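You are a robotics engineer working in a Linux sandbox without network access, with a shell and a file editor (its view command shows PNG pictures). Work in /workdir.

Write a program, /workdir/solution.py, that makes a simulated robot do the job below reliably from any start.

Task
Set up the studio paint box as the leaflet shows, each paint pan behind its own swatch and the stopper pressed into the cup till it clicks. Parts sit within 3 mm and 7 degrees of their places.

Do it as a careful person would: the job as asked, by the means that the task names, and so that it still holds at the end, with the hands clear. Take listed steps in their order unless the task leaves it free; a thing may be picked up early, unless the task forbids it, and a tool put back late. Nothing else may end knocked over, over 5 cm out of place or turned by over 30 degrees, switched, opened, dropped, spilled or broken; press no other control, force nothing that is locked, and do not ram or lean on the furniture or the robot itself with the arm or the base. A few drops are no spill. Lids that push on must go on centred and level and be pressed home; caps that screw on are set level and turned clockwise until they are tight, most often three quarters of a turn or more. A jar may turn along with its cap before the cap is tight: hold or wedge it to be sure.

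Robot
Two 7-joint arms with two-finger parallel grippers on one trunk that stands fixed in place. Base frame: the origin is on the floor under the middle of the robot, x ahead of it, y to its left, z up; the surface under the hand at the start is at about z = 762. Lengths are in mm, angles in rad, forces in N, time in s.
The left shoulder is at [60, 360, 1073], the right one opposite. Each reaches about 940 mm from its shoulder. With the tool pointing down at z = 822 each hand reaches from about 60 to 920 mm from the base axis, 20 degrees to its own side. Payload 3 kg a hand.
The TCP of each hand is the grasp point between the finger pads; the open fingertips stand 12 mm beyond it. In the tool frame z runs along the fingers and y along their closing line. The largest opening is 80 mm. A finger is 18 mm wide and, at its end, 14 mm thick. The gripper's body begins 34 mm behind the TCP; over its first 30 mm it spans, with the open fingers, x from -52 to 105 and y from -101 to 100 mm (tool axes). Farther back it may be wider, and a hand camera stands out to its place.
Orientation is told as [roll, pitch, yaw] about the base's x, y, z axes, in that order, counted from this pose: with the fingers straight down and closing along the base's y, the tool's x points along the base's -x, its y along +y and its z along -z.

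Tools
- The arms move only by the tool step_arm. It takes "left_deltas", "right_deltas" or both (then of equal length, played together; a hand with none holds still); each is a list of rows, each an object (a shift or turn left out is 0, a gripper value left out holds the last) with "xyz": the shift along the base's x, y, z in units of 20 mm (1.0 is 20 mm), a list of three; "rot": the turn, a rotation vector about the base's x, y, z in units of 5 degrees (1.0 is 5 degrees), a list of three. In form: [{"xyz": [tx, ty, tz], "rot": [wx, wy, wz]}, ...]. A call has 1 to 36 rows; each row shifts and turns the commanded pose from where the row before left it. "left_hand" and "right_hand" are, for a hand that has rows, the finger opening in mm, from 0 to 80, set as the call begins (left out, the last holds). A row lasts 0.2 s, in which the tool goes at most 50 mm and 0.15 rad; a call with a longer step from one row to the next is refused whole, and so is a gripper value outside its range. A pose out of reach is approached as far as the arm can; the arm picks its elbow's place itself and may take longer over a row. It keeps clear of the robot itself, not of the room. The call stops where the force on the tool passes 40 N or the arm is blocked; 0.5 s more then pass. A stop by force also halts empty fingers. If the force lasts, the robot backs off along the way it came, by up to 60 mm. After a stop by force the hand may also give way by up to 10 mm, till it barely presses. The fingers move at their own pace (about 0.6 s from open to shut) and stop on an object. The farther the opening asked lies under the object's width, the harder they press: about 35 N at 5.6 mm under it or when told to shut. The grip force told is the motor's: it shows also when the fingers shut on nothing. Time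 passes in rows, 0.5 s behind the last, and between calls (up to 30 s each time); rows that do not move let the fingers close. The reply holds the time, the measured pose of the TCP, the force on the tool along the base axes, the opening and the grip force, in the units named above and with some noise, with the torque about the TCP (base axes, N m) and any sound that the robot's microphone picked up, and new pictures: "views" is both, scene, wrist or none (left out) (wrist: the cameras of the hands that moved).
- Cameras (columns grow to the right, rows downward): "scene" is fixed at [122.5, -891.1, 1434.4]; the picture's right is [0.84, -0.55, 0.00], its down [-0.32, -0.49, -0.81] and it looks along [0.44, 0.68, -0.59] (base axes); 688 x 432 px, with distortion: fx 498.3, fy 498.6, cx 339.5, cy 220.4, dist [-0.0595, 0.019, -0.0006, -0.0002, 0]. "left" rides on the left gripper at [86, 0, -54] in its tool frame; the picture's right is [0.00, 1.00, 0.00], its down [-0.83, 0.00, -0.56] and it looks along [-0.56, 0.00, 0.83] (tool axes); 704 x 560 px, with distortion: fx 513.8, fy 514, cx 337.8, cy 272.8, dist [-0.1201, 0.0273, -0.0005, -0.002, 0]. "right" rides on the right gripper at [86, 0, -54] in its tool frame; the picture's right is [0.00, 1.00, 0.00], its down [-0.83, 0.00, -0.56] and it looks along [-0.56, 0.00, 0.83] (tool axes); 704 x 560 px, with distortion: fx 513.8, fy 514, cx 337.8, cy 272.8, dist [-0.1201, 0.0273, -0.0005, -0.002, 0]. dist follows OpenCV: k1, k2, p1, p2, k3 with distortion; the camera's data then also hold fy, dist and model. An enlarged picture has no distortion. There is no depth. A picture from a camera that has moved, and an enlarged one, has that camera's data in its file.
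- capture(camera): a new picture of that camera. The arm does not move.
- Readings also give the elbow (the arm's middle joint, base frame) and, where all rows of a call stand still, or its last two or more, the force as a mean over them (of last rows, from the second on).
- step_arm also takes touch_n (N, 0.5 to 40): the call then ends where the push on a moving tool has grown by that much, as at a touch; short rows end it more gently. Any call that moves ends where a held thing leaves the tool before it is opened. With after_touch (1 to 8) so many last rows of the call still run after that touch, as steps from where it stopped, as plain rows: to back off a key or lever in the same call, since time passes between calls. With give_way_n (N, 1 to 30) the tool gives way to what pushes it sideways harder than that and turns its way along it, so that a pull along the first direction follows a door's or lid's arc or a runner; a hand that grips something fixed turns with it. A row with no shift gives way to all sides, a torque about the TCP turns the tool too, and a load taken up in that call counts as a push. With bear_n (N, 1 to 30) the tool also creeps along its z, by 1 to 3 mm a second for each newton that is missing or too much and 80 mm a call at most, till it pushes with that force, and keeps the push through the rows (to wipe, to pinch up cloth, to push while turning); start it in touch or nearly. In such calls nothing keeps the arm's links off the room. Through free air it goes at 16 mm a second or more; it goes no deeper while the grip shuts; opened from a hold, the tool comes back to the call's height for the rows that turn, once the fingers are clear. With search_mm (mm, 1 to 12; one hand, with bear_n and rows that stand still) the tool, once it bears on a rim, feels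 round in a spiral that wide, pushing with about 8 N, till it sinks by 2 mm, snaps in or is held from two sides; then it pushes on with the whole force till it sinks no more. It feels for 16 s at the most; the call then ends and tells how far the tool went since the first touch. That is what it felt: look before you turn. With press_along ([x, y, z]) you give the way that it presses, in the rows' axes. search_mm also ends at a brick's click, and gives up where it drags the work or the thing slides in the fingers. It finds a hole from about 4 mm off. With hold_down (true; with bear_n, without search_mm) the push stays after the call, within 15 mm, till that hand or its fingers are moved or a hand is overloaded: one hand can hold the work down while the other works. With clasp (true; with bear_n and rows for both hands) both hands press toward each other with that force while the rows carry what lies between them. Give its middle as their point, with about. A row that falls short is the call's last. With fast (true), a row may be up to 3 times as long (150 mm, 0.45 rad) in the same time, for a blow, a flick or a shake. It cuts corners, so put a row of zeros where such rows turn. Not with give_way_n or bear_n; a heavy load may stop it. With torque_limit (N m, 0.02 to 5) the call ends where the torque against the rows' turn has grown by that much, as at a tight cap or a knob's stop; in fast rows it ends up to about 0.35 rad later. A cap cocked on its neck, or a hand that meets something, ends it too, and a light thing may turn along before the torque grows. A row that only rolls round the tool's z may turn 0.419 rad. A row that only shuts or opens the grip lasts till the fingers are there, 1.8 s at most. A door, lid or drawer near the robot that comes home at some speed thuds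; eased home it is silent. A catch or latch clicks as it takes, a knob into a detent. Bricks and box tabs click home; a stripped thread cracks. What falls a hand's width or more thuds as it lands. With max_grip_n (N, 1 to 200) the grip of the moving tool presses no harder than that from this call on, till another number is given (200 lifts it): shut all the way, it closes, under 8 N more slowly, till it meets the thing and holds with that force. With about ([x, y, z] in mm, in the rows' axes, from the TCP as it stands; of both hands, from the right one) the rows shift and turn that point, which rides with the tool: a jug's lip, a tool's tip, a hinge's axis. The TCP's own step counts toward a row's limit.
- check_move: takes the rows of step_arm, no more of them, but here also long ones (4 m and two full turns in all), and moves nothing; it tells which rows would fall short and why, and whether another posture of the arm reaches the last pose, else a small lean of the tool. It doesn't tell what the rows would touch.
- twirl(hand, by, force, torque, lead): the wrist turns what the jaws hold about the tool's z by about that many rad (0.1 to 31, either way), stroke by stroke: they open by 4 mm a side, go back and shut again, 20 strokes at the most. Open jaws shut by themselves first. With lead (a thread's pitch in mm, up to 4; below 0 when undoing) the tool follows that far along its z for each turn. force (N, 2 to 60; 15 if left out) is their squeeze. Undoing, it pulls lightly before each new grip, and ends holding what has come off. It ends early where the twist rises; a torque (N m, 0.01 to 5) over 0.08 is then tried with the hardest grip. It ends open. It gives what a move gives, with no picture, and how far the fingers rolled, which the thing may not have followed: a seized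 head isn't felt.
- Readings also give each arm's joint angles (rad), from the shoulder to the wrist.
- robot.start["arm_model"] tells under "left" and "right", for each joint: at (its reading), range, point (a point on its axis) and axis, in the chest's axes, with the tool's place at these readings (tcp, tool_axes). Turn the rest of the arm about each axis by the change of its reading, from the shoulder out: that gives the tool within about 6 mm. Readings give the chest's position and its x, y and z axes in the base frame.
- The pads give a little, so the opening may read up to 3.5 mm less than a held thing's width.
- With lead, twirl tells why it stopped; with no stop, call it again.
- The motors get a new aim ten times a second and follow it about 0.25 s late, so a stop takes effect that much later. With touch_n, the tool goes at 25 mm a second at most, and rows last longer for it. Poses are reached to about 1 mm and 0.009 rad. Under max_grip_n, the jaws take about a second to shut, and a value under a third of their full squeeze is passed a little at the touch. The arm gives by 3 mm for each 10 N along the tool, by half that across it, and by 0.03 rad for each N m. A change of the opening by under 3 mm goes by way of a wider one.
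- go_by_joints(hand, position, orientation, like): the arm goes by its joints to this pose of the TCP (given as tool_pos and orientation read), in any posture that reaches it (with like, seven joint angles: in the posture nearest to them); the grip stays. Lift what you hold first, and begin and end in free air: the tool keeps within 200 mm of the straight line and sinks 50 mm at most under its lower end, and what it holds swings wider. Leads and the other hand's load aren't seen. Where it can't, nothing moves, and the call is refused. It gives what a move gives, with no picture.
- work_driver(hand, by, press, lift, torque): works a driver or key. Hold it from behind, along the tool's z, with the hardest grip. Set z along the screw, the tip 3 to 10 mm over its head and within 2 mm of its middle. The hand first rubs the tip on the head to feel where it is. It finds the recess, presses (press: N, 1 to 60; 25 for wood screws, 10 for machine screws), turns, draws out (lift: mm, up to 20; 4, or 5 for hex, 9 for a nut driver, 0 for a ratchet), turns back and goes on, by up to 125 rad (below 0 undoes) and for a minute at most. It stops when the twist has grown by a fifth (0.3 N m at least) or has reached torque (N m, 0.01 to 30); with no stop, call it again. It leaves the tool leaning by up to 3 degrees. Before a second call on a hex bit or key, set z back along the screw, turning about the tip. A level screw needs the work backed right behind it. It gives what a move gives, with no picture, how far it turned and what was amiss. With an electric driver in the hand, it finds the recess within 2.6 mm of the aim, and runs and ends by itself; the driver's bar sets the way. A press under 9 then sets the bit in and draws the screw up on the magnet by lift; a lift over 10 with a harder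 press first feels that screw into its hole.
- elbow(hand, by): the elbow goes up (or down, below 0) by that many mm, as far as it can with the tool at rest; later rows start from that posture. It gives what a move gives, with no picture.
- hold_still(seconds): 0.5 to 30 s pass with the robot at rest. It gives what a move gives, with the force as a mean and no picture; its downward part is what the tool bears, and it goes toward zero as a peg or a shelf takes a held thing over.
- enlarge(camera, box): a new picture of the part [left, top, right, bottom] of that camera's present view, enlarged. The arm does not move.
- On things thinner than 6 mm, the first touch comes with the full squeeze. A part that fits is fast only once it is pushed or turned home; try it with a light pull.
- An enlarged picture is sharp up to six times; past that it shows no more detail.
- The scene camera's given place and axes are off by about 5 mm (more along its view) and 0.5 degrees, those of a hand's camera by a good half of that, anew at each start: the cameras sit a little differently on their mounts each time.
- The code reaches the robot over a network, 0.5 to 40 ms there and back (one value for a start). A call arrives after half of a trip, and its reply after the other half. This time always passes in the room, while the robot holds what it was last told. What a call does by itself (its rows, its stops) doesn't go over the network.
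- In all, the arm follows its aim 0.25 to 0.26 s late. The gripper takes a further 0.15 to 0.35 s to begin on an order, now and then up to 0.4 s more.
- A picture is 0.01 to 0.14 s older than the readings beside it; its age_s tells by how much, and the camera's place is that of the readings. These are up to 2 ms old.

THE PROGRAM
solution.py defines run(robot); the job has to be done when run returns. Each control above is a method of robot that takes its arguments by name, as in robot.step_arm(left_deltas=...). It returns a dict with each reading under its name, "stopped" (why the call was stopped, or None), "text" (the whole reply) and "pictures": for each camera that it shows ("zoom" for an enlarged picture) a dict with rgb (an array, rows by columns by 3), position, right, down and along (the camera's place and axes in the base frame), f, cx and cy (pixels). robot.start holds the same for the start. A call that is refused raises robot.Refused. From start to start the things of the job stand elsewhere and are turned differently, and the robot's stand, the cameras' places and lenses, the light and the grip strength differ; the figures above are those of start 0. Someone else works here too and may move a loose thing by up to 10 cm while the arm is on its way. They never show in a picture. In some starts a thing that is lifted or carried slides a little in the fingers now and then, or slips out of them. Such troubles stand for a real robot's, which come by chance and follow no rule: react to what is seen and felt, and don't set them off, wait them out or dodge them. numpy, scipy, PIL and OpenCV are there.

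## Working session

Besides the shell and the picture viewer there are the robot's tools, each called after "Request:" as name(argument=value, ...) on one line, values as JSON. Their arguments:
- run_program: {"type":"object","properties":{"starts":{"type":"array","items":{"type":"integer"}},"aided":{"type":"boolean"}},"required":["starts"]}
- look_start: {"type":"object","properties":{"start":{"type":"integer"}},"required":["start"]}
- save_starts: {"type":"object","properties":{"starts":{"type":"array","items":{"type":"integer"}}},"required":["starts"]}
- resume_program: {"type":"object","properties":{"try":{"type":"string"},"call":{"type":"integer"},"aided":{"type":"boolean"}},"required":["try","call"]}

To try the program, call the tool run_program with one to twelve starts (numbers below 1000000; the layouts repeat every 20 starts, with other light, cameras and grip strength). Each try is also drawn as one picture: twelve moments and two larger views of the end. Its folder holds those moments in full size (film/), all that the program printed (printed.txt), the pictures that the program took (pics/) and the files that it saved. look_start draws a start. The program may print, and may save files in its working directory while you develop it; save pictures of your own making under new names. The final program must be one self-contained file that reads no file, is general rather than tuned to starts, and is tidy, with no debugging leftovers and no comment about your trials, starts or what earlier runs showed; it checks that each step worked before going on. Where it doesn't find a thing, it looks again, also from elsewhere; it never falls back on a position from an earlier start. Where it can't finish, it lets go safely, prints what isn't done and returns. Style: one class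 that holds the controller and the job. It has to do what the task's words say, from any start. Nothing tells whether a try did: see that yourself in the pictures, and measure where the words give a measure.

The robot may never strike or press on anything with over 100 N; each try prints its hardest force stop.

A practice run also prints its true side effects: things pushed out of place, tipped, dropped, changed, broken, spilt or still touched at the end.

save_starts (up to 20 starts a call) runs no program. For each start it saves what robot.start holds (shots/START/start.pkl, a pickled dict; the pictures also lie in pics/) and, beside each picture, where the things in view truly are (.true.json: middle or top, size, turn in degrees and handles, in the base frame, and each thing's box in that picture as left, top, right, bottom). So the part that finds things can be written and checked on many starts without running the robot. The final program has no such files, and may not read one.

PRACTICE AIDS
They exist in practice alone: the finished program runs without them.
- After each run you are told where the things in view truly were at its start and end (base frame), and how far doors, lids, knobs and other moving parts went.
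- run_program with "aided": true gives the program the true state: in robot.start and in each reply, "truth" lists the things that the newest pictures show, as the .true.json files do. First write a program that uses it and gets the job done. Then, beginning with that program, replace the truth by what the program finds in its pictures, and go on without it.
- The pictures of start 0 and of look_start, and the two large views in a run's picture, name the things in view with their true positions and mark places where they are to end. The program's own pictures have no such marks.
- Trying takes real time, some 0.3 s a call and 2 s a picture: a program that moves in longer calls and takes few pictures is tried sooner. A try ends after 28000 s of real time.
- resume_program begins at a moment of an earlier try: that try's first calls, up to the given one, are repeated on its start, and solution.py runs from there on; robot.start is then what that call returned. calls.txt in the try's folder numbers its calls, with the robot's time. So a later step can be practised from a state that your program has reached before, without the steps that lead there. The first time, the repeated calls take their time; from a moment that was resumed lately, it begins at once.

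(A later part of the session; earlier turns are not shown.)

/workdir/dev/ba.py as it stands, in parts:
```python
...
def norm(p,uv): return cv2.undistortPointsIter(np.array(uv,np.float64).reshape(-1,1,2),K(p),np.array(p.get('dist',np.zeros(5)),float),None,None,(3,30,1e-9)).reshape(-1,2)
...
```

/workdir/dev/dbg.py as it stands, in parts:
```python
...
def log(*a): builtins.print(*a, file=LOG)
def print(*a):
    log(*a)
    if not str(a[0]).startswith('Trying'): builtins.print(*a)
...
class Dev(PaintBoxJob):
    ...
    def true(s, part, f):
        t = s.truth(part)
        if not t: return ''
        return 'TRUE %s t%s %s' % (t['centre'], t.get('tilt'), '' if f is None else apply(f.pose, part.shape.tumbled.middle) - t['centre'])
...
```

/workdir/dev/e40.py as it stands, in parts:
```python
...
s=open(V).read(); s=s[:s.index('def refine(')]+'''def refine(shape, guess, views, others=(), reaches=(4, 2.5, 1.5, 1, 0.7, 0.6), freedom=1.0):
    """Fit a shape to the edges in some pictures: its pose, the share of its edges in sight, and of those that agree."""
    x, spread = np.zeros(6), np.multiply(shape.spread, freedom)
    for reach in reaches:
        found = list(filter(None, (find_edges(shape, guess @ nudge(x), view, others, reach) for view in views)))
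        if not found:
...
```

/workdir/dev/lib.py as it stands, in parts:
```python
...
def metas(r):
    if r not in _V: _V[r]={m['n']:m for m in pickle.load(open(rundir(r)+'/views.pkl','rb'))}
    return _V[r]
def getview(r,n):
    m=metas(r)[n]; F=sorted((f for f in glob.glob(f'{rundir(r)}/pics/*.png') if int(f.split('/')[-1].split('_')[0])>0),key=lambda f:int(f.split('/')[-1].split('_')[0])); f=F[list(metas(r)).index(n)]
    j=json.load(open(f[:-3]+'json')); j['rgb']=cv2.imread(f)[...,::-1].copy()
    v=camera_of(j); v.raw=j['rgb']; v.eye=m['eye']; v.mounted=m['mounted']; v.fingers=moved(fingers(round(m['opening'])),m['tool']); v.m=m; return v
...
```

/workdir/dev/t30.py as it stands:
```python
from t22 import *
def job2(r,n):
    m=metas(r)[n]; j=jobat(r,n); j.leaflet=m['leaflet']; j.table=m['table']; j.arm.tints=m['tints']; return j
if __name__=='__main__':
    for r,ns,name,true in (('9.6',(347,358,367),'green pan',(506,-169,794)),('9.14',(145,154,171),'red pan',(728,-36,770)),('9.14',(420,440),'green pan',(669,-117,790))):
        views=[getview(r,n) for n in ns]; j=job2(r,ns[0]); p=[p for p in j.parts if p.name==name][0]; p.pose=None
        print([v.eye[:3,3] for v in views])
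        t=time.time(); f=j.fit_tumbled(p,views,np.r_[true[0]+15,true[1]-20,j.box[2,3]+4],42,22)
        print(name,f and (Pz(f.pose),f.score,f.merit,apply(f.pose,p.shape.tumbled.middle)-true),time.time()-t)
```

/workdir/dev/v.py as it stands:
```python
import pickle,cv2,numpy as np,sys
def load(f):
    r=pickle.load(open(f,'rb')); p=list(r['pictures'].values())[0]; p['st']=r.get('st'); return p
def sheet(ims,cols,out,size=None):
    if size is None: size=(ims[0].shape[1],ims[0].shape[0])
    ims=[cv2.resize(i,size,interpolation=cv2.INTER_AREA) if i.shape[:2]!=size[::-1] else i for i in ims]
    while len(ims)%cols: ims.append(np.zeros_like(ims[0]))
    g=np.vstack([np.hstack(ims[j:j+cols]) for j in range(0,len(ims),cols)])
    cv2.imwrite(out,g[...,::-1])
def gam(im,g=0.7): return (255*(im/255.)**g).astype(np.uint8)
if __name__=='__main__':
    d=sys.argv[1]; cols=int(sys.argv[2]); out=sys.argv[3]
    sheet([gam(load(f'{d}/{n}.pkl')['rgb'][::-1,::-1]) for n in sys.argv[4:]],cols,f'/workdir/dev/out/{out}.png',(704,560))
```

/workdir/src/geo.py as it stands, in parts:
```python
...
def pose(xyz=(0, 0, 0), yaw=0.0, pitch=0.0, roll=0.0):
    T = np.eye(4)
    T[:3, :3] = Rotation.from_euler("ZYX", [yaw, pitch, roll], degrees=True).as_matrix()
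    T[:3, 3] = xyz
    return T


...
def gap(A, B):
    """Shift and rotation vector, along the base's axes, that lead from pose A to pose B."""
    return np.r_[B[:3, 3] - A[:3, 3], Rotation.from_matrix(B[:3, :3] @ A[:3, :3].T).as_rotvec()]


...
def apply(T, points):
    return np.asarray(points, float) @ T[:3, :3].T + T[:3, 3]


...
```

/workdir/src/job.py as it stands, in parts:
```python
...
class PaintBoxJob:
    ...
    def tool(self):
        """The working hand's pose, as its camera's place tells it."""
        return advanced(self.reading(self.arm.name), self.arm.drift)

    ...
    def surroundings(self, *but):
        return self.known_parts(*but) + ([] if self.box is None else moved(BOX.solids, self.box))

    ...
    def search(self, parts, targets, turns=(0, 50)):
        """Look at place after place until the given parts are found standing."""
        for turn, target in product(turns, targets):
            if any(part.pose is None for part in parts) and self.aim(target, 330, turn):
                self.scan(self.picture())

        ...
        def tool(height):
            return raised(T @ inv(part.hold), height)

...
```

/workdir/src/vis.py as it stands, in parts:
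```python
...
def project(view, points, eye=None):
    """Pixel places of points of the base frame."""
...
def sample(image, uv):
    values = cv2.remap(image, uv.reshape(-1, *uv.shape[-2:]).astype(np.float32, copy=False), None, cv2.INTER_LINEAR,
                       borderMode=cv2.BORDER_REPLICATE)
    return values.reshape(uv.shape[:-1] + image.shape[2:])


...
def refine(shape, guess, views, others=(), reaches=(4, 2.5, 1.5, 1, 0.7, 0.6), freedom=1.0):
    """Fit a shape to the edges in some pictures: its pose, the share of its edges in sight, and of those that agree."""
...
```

View /workdir/dev/out/a.png

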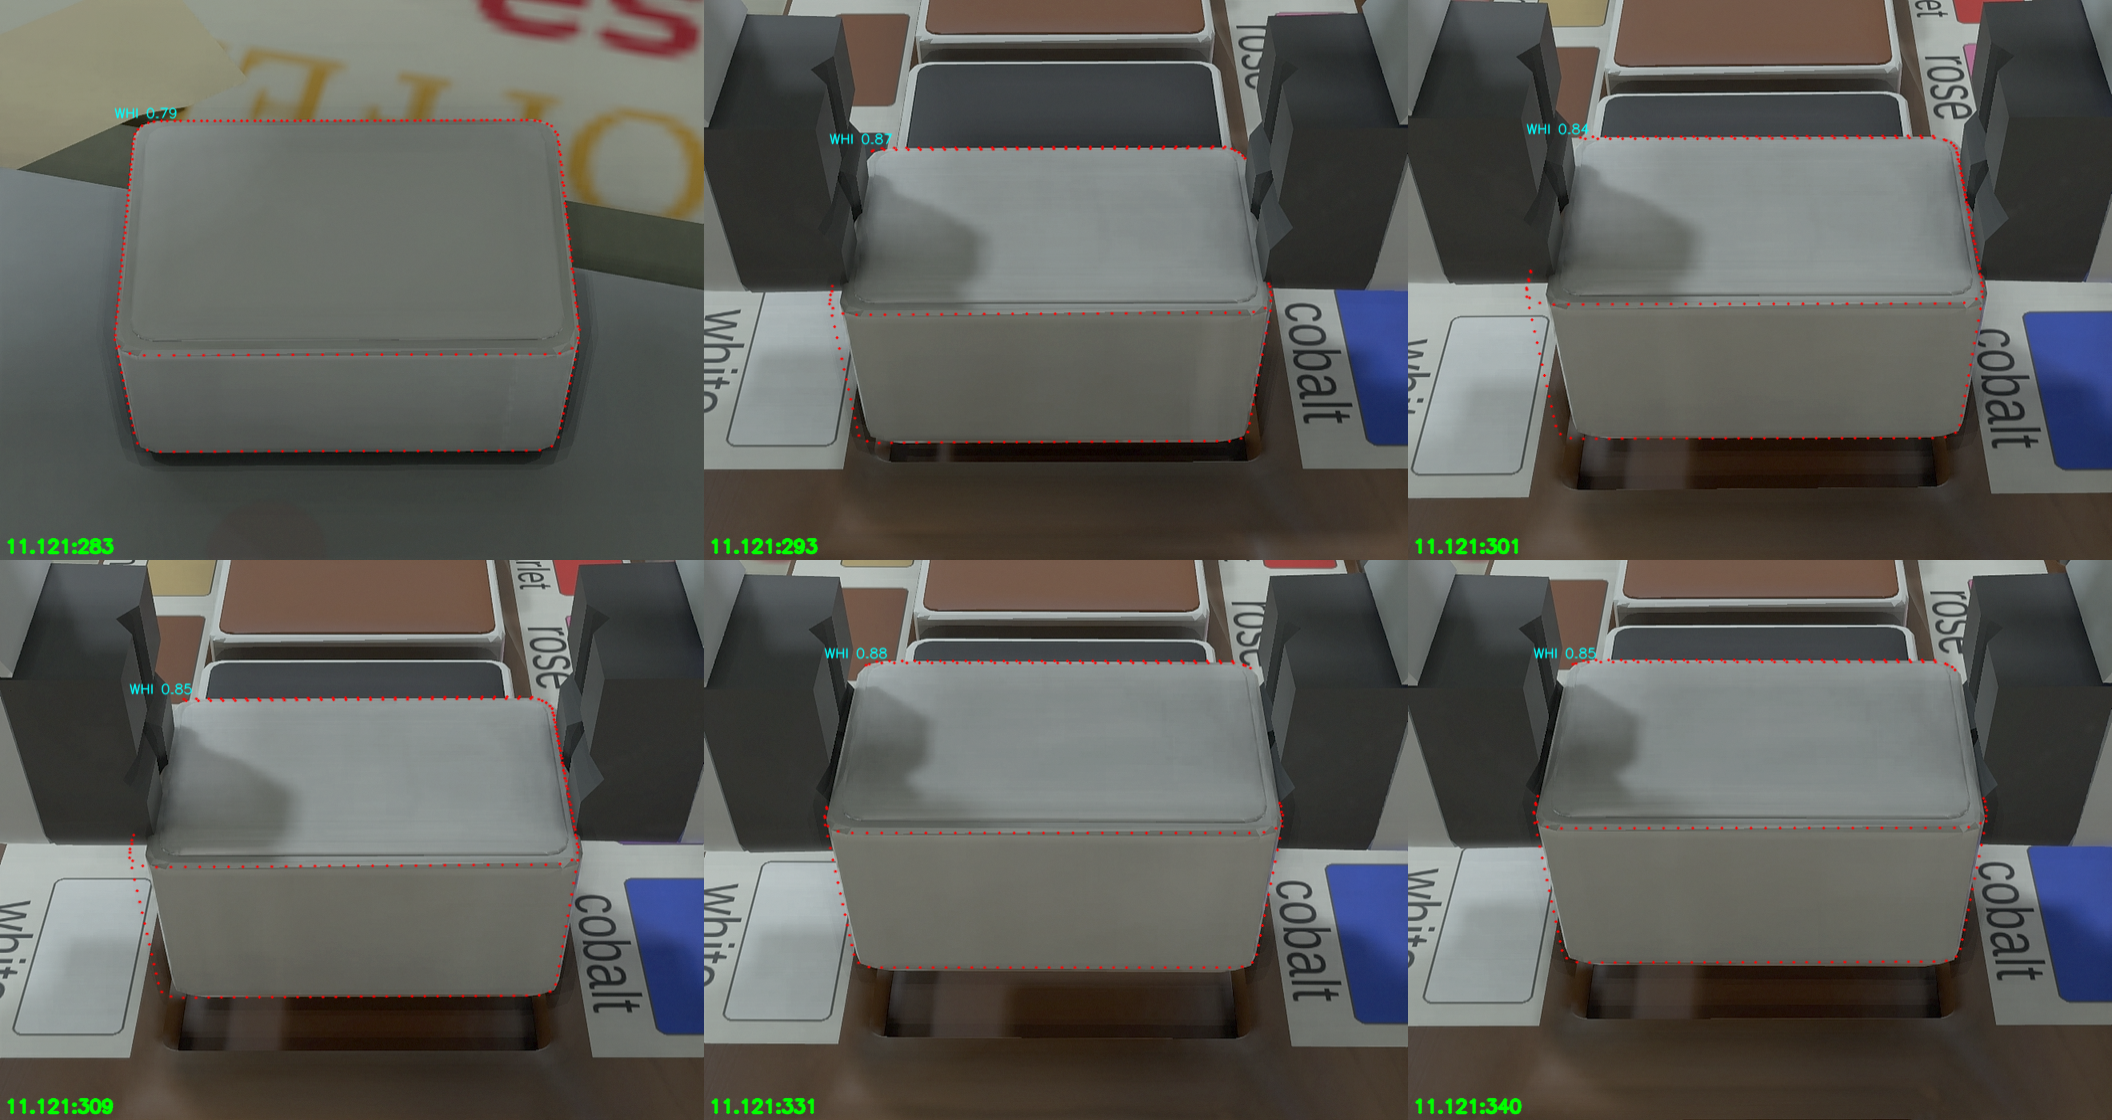

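```bash
cd /workdir/dev; cat > t38.py <<'E'
from lib import *
for n in (293,301,309,331):
    m=metas('11.121')[n]; g=m['log'][0][1]
    print(n,[(round(l[3],2),*np.round(inv(m['tool'])[:3,:3]@gap(g,l[2])[:3],1).tolist()) for l in m['log']])
import re
for d in sorted(glob.glob('/workdir/runs/011*')):
    rows=[];name=None
    for line in open(d+'/log.txt'):
        if '==' in line: name=line.split('==')[1].split()[0]
        if 'in fingers' in line:
            a=re.findall(r'\[([-\d. ]+)\]',line.split('slid')[1]); rows.append((name,np.array(a[0].split(),float),np.array(a[1].split(),float),float(re.search(r' s([\d.]+)',line).group(1))))
    P=np.array([np.r_[r[1],r[2]] for r in rows if r[0] not in('white','dish','cup','stopper','brush')])
    print(d[-3:],'pans mean',P.mean(0),'sd',P.std(0))
    print('    ',[(r[0][:3],r[3],*r[1].tolist()) for r in rows if r[0] in('white','dish','cup','stopper','brush')])
E
python t38.py
```

```text
293 [(np.float64(0.18), -0.5, -0.1, 0.1), (np.float64(0.82), 4.1, 1.0, 1.5), (np.float64(0.63), 12.5, 3.0, -10.5), (np.float64(0.82), 4.4, 1.1, 1.4), (np.float64(0.86), 1.6, 0.4, 3.3), (np.float64(0.77), -0.2, -0.0, 4.4), (np.float64(0.81), 4.3, 1.0, 1.4), (np.float64(0.43), -0.4, 0.1, -4.0), (np.float64(0.54), -1.0, 0.1, -3.5), (np.float64(0.39), 0.1, 0.5, -5.2), (np.float64(0.86), 1.6, 0.4, 3.2), (np.float64(0.55), -1.3, 0.0, -3.4), (np.float64(0.85), 2.1, 0.6, 2.9), (np.float64(0.87), 1.5, 0.3, 3.3), (np.float64(0.78), -0.0, 0.0, 4.3), (np.float64(0.81), 4.4, 1.1, 1.3), (np.float64(0.87), 1.5, 0.3, 3.3), (np.float64(0.7), -2.1, -0.0, 5.6), (np.float64(0.84), 2.2, 0.5, 2.9)]
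301 [(np.float64(0.83), 0.4, 0.1, 0.0), (np.float64(0.83), 0.3, -0.1, 0.1), (np.float64(0.69), 5.6, -2.9, -7.0), (np.float64(0.83), 1.0, 0.2, -0.3), (np.float64(0.84), 0.1, -0.1, 0.2), (np.float64(0.62), -5.4, -0.0, 3.8), (np.float64(0.83), 0.8, 0.0, -0.2), (np.float64(0.56), 5.2, 1.0, -6.8), (np.float64(0.61), -3.6, -0.8, -1.8), (np.float64(0.8), 3.0, 0.6, -1.7), (np.float64(0.82), -0.1, -0.2, 0.4), (np.float64(0.81), -1.3, -0.6, 1.1), (np.float64(0.83), 0.8, 0.0, -0.2), (np.float64(0.84), 0.2, -0.1, 0.2), (np.float64(0.83), -1.1, -0.5, 1.0), (np.float64(0.84), 1.1, 0.3, -0.4), (np.float64(0.18), -1.5, -0.8, 4.8), (np.float64(0.4), 10.7, 2.3, -6.1), (np.float64(0.47), 0.6, -0.9, 4.6)]
309 [(np.float64(0.85), -0.4, -0.0, 0.4), (np.float64(0.83), -0.4, -0.3, 0.4), (np.float64(0.67), 4.4, 1.7, -6.0), (np.float64(0.8), 2.2, 0.4, -1.4), (np.float64(0.84), -1.0, -0.6, 0.8), (np.float64(0.65), -5.0, -0.6, 3.4), (np.float64(0.84), -0.0, -0.2, 0.2), (np.float64(0.66), 6.6, 2.1, -7.3), (np.float64(0.68), 4.4, 1.8, -6.0), (np.float64(0.84), 0.2, 0.1, 0.0), (np.float64(0.84), -0.5, -0.4, 0.5), (np.float64(0.6), -5.6, 0.1, -0.3), (np.float64(0.8), 2.1, 0.3, -1.3), (np.float64(0.83), -0.5, -0.4, 0.4), (np.float64(0.66), -4.6, -0.8, 3.1), (np.float64(0.8), 0.6, 0.2, -0.3), (np.float64(0.19), -2.2, -0.9, 5.8), (np.float64(0.32), 4.0, -0.7, 5.5), (np.float64(0.41), 4.3, -0.1, 1.4)]
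331 [(np.float64(0.88), 1.3, 0.3, -1.1), (np.float64(0.75), 5.6, 1.5, -5.5), (np.float64(0.63), -0.6, 0.5, -2.1), (np.float64(0.86), 1.9, 0.4, -1.5), (np.float64(0.87), 1.3, 0.3, -1.1), (np.float64(0.84), 0.9, 0.2, -0.9), (np.float64(0.86), 1.9, 0.4, -1.5), (np.float64(0.74), 5.5, 1.5, -5.5), (np.float64(0.66), 8.2, 2.7, -9.2), (np.float64(0.75), 6.2, 1.6, -5.9), (np.float64(0.87), 1.2, 0.3, -1.1), (np.float64(0.63), -0.8, 0.5, -2.0), (np.float64(0.84), 1.8, 0.4, -1.4), (np.float64(0.88), 1.3, 0.3, -1.1), (np.float64(0.66), -0.1, 0.3, -2.4), (np.float64(0.87), 2.0, 0.4, -1.5), (np.float64(0.15), 6.9, 0.7, 2.6), (np.float64(0.28), 0.7, 0.3, 8.6), (np.float64(0.24), 10.7, 0.4, 1.1)]
120 pans mean [ 0.18  0.   -0.05 -0.15 -0.25  0.05] sd [0.65 0.   0.69 0.21 0.17 0.19]
     [('whi', 0.99, -0.6, 0.6, 0.0), ('dis', 0.68, -1.3, -0.0, 2.5), ('cup', 0.94, -0.6, -0.0, -0.4), ('sto', 0.93, 0.6, 0.0, 0.7), ('bru', 0.97, -0.5, 0.7, -2.1)]
121 pans mean [-0.11  0.1   0.35 -0.01 -0.79 -0.02] sd [0.92 0.   1.13 0.24 1.03 0.17]
     [('whi', 0.87, 1.1, 0.6, 3.2), ('whi', 0.84, 0.7, 0.5, -0.6), ('whi', 0.85, -0.5, -0.1, 0.4), ('whi', 0.88, 0.8, 0.2, -1.0), ('whi', 0.85, 0.2, 0.1, -0.2), ('dis', 0.82, 0.3, 0.3, 1.3), ('cup', 0.81, 0.6, 0.1, 1.1), ('sto', 0.9, 0.2, 0.2, -0.0), ('bru', 1.0, -0.3, 0.0, -0.6)]
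122 pans mean [ 0.01  0.12 -0.05  0.04 -0.46 -0.05] sd [0.36 0.11 0.67 0.19 0.23 0.08]
     [('whi', 0.91, -1.0, 0.0, 0.1), ('dis', 0.68, 1.0, 0.2, -0.6), ('cup', 0.88, -0.1, 0.2, 0.3), ('sto', 0.95, 0.3, 0.1, -0.2), ('bru', 0.99, 1.5, 0.1, -3.7)]
123 pans mean [ 0.41  0.1   0.3   0.06 -0.45  0.11] sd [0.95 0.   0.56 0.29 0.16 0.16]
     [('whi', 0.95, -0.2, 0.2, 0.2), ('dis', 0.65, 0.8, 0.1, 0.3), ('cup', 0.98, 1.4, 0.0, 0.7), ('sto', 0.92, 2.3, 0.0, -4.0), ('bru', 1.0, 2.0, 0.2, -1.0)]
124 pans mean [ 0.13  0.   -0.26 -0.06 -0.47  0.06] sd [0.4  0.   0.45 0.29 0.74 0.09]
     [('whi', 0.88, -0.2, 0.1, -0.5), ('whi', 0.9, -0.1, -0.0, 0.1), ('dis', 0.7, 0.0, -0.0, 0.4), ('cup', 0.88, -0.3, -0.0, 0.1), ('sto', 0.89, 0.6, -0.0, -0.8), ('bru', 0.99, 0.3, -0.1, 0.7)]
125 pans mean [ 0.45  0.1  -0.37 -0.17 -0.55  0.06] sd [0.9  0.   0.56 0.25 1.03 0.13]
     [('whi', 0.89, -0.2, 0.2, 1.7), ('dis', 0.68, 0.7, 0.1, 0.4), ('cup', 0.86, 0.1, 0.0, -0.0), ('sto', 0.93, -0.4, 0.1, 0.2), ('bru', 0.99, -1.4, -0.1, 1.4)]
136 pans mean [ 0.3  -0.05  0.53 -0.11 -0.47 -0.03] sd [0.59 0.05 0.53 0.4  0.31 0.19]
     [('whi', 0.9, 0.2, -0.1, 0.1), ('dis', 0.69, 0.5, -0.0, -0.2), ('cup', 0.84, -0.4, -0.1, 0.4), ('sto', 0.91, -0.3, -0.1, -1.5), ('bru', 1.0, 1.2, -0.1, -1.2)]
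137 pans mean [-0.04  0.    0.43  0.12 -0.53 -0.01] sd [0.8  0.   1.43 0.35 1.09 0.19]
     [('whi', 0.99, -0.4, -0.3, -0.7), ('dis', 0.6, 0.1, -0.1, 0.4), ('cup', 0.98, 0.1, -0.0, 0.3), ('sto', 0.91, 0.7, 0.0, -1.2), ('bru', 1.0, 0.0, -0.3, -1.6)]
138 pans mean [ 0.27  0.33  0.75  0.15 -0.55 -0.1 ] sd [0.79 0.04 1.36 0.54 0.61 0.13]
     [('whi', 0.97, -1.6, -0.1, 0.7), ('whi', 0.99, -0.0, 0.0, 0.0), ('dis', 0.68, -0.2, 0.2, 1.3), ('dis', 0.72, 0.1, 0.0, 0.0), ('cup', 0.86, 0.4, 0.3, 1.6), ('sto', 0.95, 0.6, 0.4, 0.4), ('bru', 0.98, 0.9, -0.2, -2.4)]
139 pans mean [ 0.05 -0.06  0.16 -0.01 -0.26  0.03] sd [0.45 0.15 0.6  0.2  0.25 0.19]
     [('whi', 0.99, -0.4, 0.1, -0.6), ('dis', 0.71, -0.1, -0.3, -0.4), ('cup', 0.84, 1.0, -0.2, 0.8), ('sto', 0.92, 0.3, -0.3, -1.2), ('bru', 0.97, -0.3, 0.1, -0.8)]
```

```bash
cd /workdir/dev; cat > t39.py <<'E'
from t30 import *
import re
def infing(j,part,view,tool,guess,mode):
    hold=inv(tool)@guess; others=j.surroundings(part)
    closing=abs(hold[1,:3])>.9
    fr=1.0 if mode==0 else np.r_[np.where(closing,.0005,1),np.where(closing,1,.005)]
    fits=[refine(part.shape,guess,[view],others,(1.5,1,.7,.6),fr)]
    for x,z,pitch in product((0,-5,5),(0,4),(0,-12,12)):
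        if fits[-1].score>.9: break
        slid=pose((x,0,8+z),pitch=pitch)@pose((0,0,-8))
        fits.append(refine(part.shape,tool@slid@hold,[view],others,freedom=fr))
    f=max(fits,key=lambda f:f.score); h=inv(tool)@f.pose
    return '%.2f n%-2d %s p%.1f'%(f.score,len(fits),np.round(gap(hold,h)[:3],1),np.degrees(gap(hold,h)[4]))
for d in sorted(glob.glob('/workdir/runs/011*')):
    r='11.'+d[-3:]; L=open(d+'/log.txt').read().split('\n'); first=None
    for k,line in enumerate(L):
        if '==' in line: name=line.split('== ')[1].split(' right')[0].split(' left')[0]
        if 'shut' in line: first=None
        if 'in fingers' in line:
            n=int(line[1:].split()[0]); m=metas(r)[n]
            if first is None: first=inv(m['tool'])@m['log'][0][1]
            short=[l for l in L[k:k+6] if 'lowered' in l][:1]; short=short and float(short[0].split('short')[1].split()[0])
            if name in('white pan','dish','stopper','cup') and (name=='white pan' or r in('11.120','11.123','11.138')) or (short and short>4):
                j=job2(r,n); p=[p for p in j.parts if p.name==name][0]; v=getview(r,n)
                print(r,n,name,'short',short,'|',infing(j,p,v,m['tool'],m['tool']@first,0),'|',infing(j,p,v,m['tool'],m['tool']@first,1))
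E
python t39.py
```

```text
11.120 277 white pan short 1.2 | 0.99 n1  [-0.1  0.3  0.2] p-1.4 | 0.96 n1  [ 0.2  0.  -0. ] p-1.1
11.120 297 dish short 0.6 | 0.68 n19 [-0.8 -0.3  2.4] p1.4 | 0.61 n19 [-0.4 -0.   2.1] p1.7
11.120 317 cup short 0.2 | 0.94 n1  [-0.5  0.  -0.3] p-0.0 | 0.94 n1  [-0.5 -0.  -0.3] p-0.0
11.120 337 stopper short 1.2 | 0.93 n1  [-0.  -0.2  0.4] p-1.7 | 0.92 n1  [-0.1 -0.   0.4] p-1.8
11.121 293 white pan short 9.0 | 0.88 n19 [1.4 0.3 3.4] p1.8 | 0.88 n19 [0.4 0.  4. ] p1.2
11.121 301 white pan short 9.0 | 0.83 n19 [2.  0.5 3. ] p2.4 | 0.80 n19 [ 1.1 -0.   3.6] p1.6
11.121 309 white pan short 9.8 | 0.86 n19 [1.1 0.1 3.6] p1.6 | 0.82 n19 [0.7 0.  3.9] p1.4
11.121 331 white pan short 6.7 | 0.88 n19 [ 1.3  0.3 -1.1] p0.5 | 0.84 n19 [ 1.9 -0.  -1.5] p0.8
11.121 340 white pan short 1.3 | 0.87 n19 [ 1.6  0.4 -1.3] p0.9 | 0.85 n19 [ 2.4 -0.  -1.8] p1.2
11.122 273 white pan short 1.9 | 0.90 n7  [-0.   0.3  0.1] p3.1 | 0.89 n19 [ 0.4 -0.  -0. ] p0.1
11.123 280 white pan short 1.1 | 0.95 n1  [-0.9  0.1  0.1] p-1.5 | 0.95 n1  [-0.8 -0.   0. ] p-1.4
11.123 314 dish short -0.1 | 0.65 n19 [1.  0.3 0.1] p0.3 | 0.60 n19 [0.6 0.  0.4] p-0.1
11.123 335 cup short 0.1 | 0.98 n1  [ 1.6 -0.2  0.8] p-0.2 | 0.97 n1  [ 1.6 -0.   0.8] p-0.2
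11.123 355 stopper short 5.7 | 0.90 n8  [-0.2 -0.2 -2. ] p-2.4 | 0.86 n19 [-0.4  0.  -2. ] p-2.6
11.124 157 purple pan short 6.4 | 0.97 n1  [ 0.1  0.3 -0.2] p-0.4 | 0.93 n1  [ 0.5 -0.  -0.4] p-0.3
11.124 301 white pan short 7.1 | 0.88 n19 [ 0.2  0.2 -0.7] p0.4 | 0.80 n19 [ 0.4  0.  -0.9] p0.5
11.124 313 white pan short 0.7 | 0.89 n19 [ 0.  -0.1 -0.6] p0.4 | 0.80 n19 [ 0.3  0.  -0.8] p0.6
11.125 365 white pan short 1.9 | 0.89 n19 [-0.1  0.7  1.7] p0.8 | 0.77 n19 [1.2 0.  0.9] p1.6
11.136 195 teal pan short 6.5 | 0.99 n1  [ 1.2  0.2 -0.5] p-0.6 | 0.97 n1  [ 1.2 -0.  -0.6] p-0.6
11.136 301 white pan short 1.0 | 0.90 n1  [-0.4 -0.3  0.2] p-0.7 | 0.86 n19 [ 0.9 -0.  -0.6] p0.8
11.137 274 beige pan short 6.3 | 0.97 n4  [0.5 0.2 4.3] p0.7 | 0.90 n4  [0.9 0.  4. ] p0.8
11.137 338 white pan short 0.8 | 0.99 n1  [-1.  -0.2 -0.5] p-1.7 | 0.89 n19 [-1.1  0.  -0.5] p-2.2
11.138 264 white pan short 6.9 | 0.97 n1  [-2.  -0.6  0.7] p-1.4 | 0.81 n19 [-0.2 -0.  -0.5] p0.8
11.138 273 white pan short 1.5 | 0.97 n1  [-2.  -0.5  0.7] p-1.4 | 0.82 n19 [-1.7  0.   0.5] p-1.7
11.138 292 dish short 5.9 | 0.68 n19 [-0.1 -0.1  1.6] p1.4 | 0.67 n19 [-0.2  0.   1.4] p0.4
11.138 303 dish short 0.9 | 0.71 n19 [-0.2 -0.1  1.3] p0.2 | 0.69 n19 [-0.1  0.   1.4] p0.6
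11.138 321 cup short 0.6 | 0.86 n19 [0.4 0.1 1.3] p-0.2 | 0.86 n19 [0.2 0.  1.4] p-0.3
11.138 337 stopper short 1.6 | 0.95 n1  [-0.   0.5  0.4] p-2.1 | 0.77 n19 [-2.4 -0.  -0.6] p-10.9
11.139 291 white pan short 0.1 | 0.99 n1  [-0.2  0.3 -0.5] p-0.0 | 0.89 n19 [ 0.7 -0.  -1.1] p0.5
```

```bash
cd /workdir; ls shots/3 shots/3/pics; python -c "
import json;d=json.load(open('shots/3/pics/000_scene.true.json'))
print(d.keys() if isinstance(d,dict) else len(d))
T=d['things'] if isinstance(d,dict) else d
for t in T:
    if 'pan' not in t['name']: print(t)
print({k:v for k,v in d.items() if k!='things'} if isinstance(d,dict) else '')
"; ls dev/out pics | head -40
```

```text
shots/3:
pics
start.pkl

shots/3/pics:
000_left.json
000_left.png
000_left.true.json
000_right.json
000_right.png
000_right.true.json
000_scene.json
000_scene.png
000_scene.true.json
dict_keys(['time_s', 'things'])
{'name': 'studio paint box', 'centre': [635.0, -189.0, 781.0], 'size': [280.0, 176.0, 39.0], 'yaw': -90.0, 'tilt': 1, 'foot_top_z': [759.0, 802.0], 'box': [354, 198, 430, 305]}
{'name': 'mixing dish', 'centre': [843.0, -560.0, 771.0], 'size': [64.0, 42.0, 18.0], 'yaw': -94.0, 'tilt': 0, 'foot_top_z': [762.0, 780.0], 'box': [531, 191, 567, 221]}
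{'name': 'water cup', 'centre': [702.0, -483.0, 789.0], 'size': [42.0, 42.0, 38.0], 'yaw': -90.0, 'tilt': 0, 'foot_top_z': [770.0, 808.0], 'box': [489, 242, 514, 267]}
{'name': 'studio paintbrush', 'centre': [735.0, 90.0, 782.0], 'size': [9.0, 9.0, 176.0], 'yaw': 180.0, 'tilt': 90, 'foot_top_z': [777.0, 788.0], 'box': [203, 145, 279, 170]}
{'time_s': 0.0}
dev/out:
a.png
b.png
box0.npy
boxT.npy
boxo0.png
boxo2.png
c.png
d.png
fixr.npy
he_l.npy
he_r.npy
r_000_left.png
r_000_right.png
r_000_scene.png
r_003_right.png
r_004_zoom.png
r_005_zoom.png
r_006_zoom.png
r_007_zoom.png
r_008_zoom.png
r_010_right.png
r_013_right.png
r_015_right.png
r_017_right.png
r_019_left.png
r_020_scene.png
scenes0.png
scenes1.png
scenes2.png
scenes3.png
truth.txt

pics:
```

```bash
cd /workdir/dev; cat > t40.py <<'E'
from lib import *
best=[]
for r in ('10.110','10.103','11.125','11.124'):
  for n,m in metas(r).items():
    if m['leaflet'] is None or m['zoom']: continue
    B=m['leaflet']@pose((0,0,8),roll=60); c=apply(B,(135,55,0)); q=apply(inv(m['eye']),c)
    if q[2]>50 and abs(q[0]/q[2])<.4 and -.3<q[1]/q[2]<.35:
        cs=np.dot(B[:3,2],(m['eye'][:3,3]-c))/norm(m['eye'][:3,3]-c); best.append((cs/q[2],r,n))
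best.sort(reverse=True); print(best[:4]); ims=[]
for _,r,n in best[:2]:
    v=getview(r,n); B=v.m['leaflet']@pose((0,0,8),roll=60)
    X,Y=np.meshgrid(np.arange(70,210,.2),np.arange(112,0,-.2)); uv=project(v,apply(B,np.dstack([X,Y,0*X])))
    ims.append(gam(sample(v.raw,uv),.6))
cv2.imwrite('out/a.png',np.hstack(ims)[...,::-1])
E
python t40.py
```

```text
[(np.float64(0.0029157210805047214), '11.125', 52), (np.float64(0.0028709523106109063), '11.124', 49), (np.float64(0.0025615251044297104), '10.110', 569), (np.float64(0.0025455770614620293), '10.103', 492)]
```

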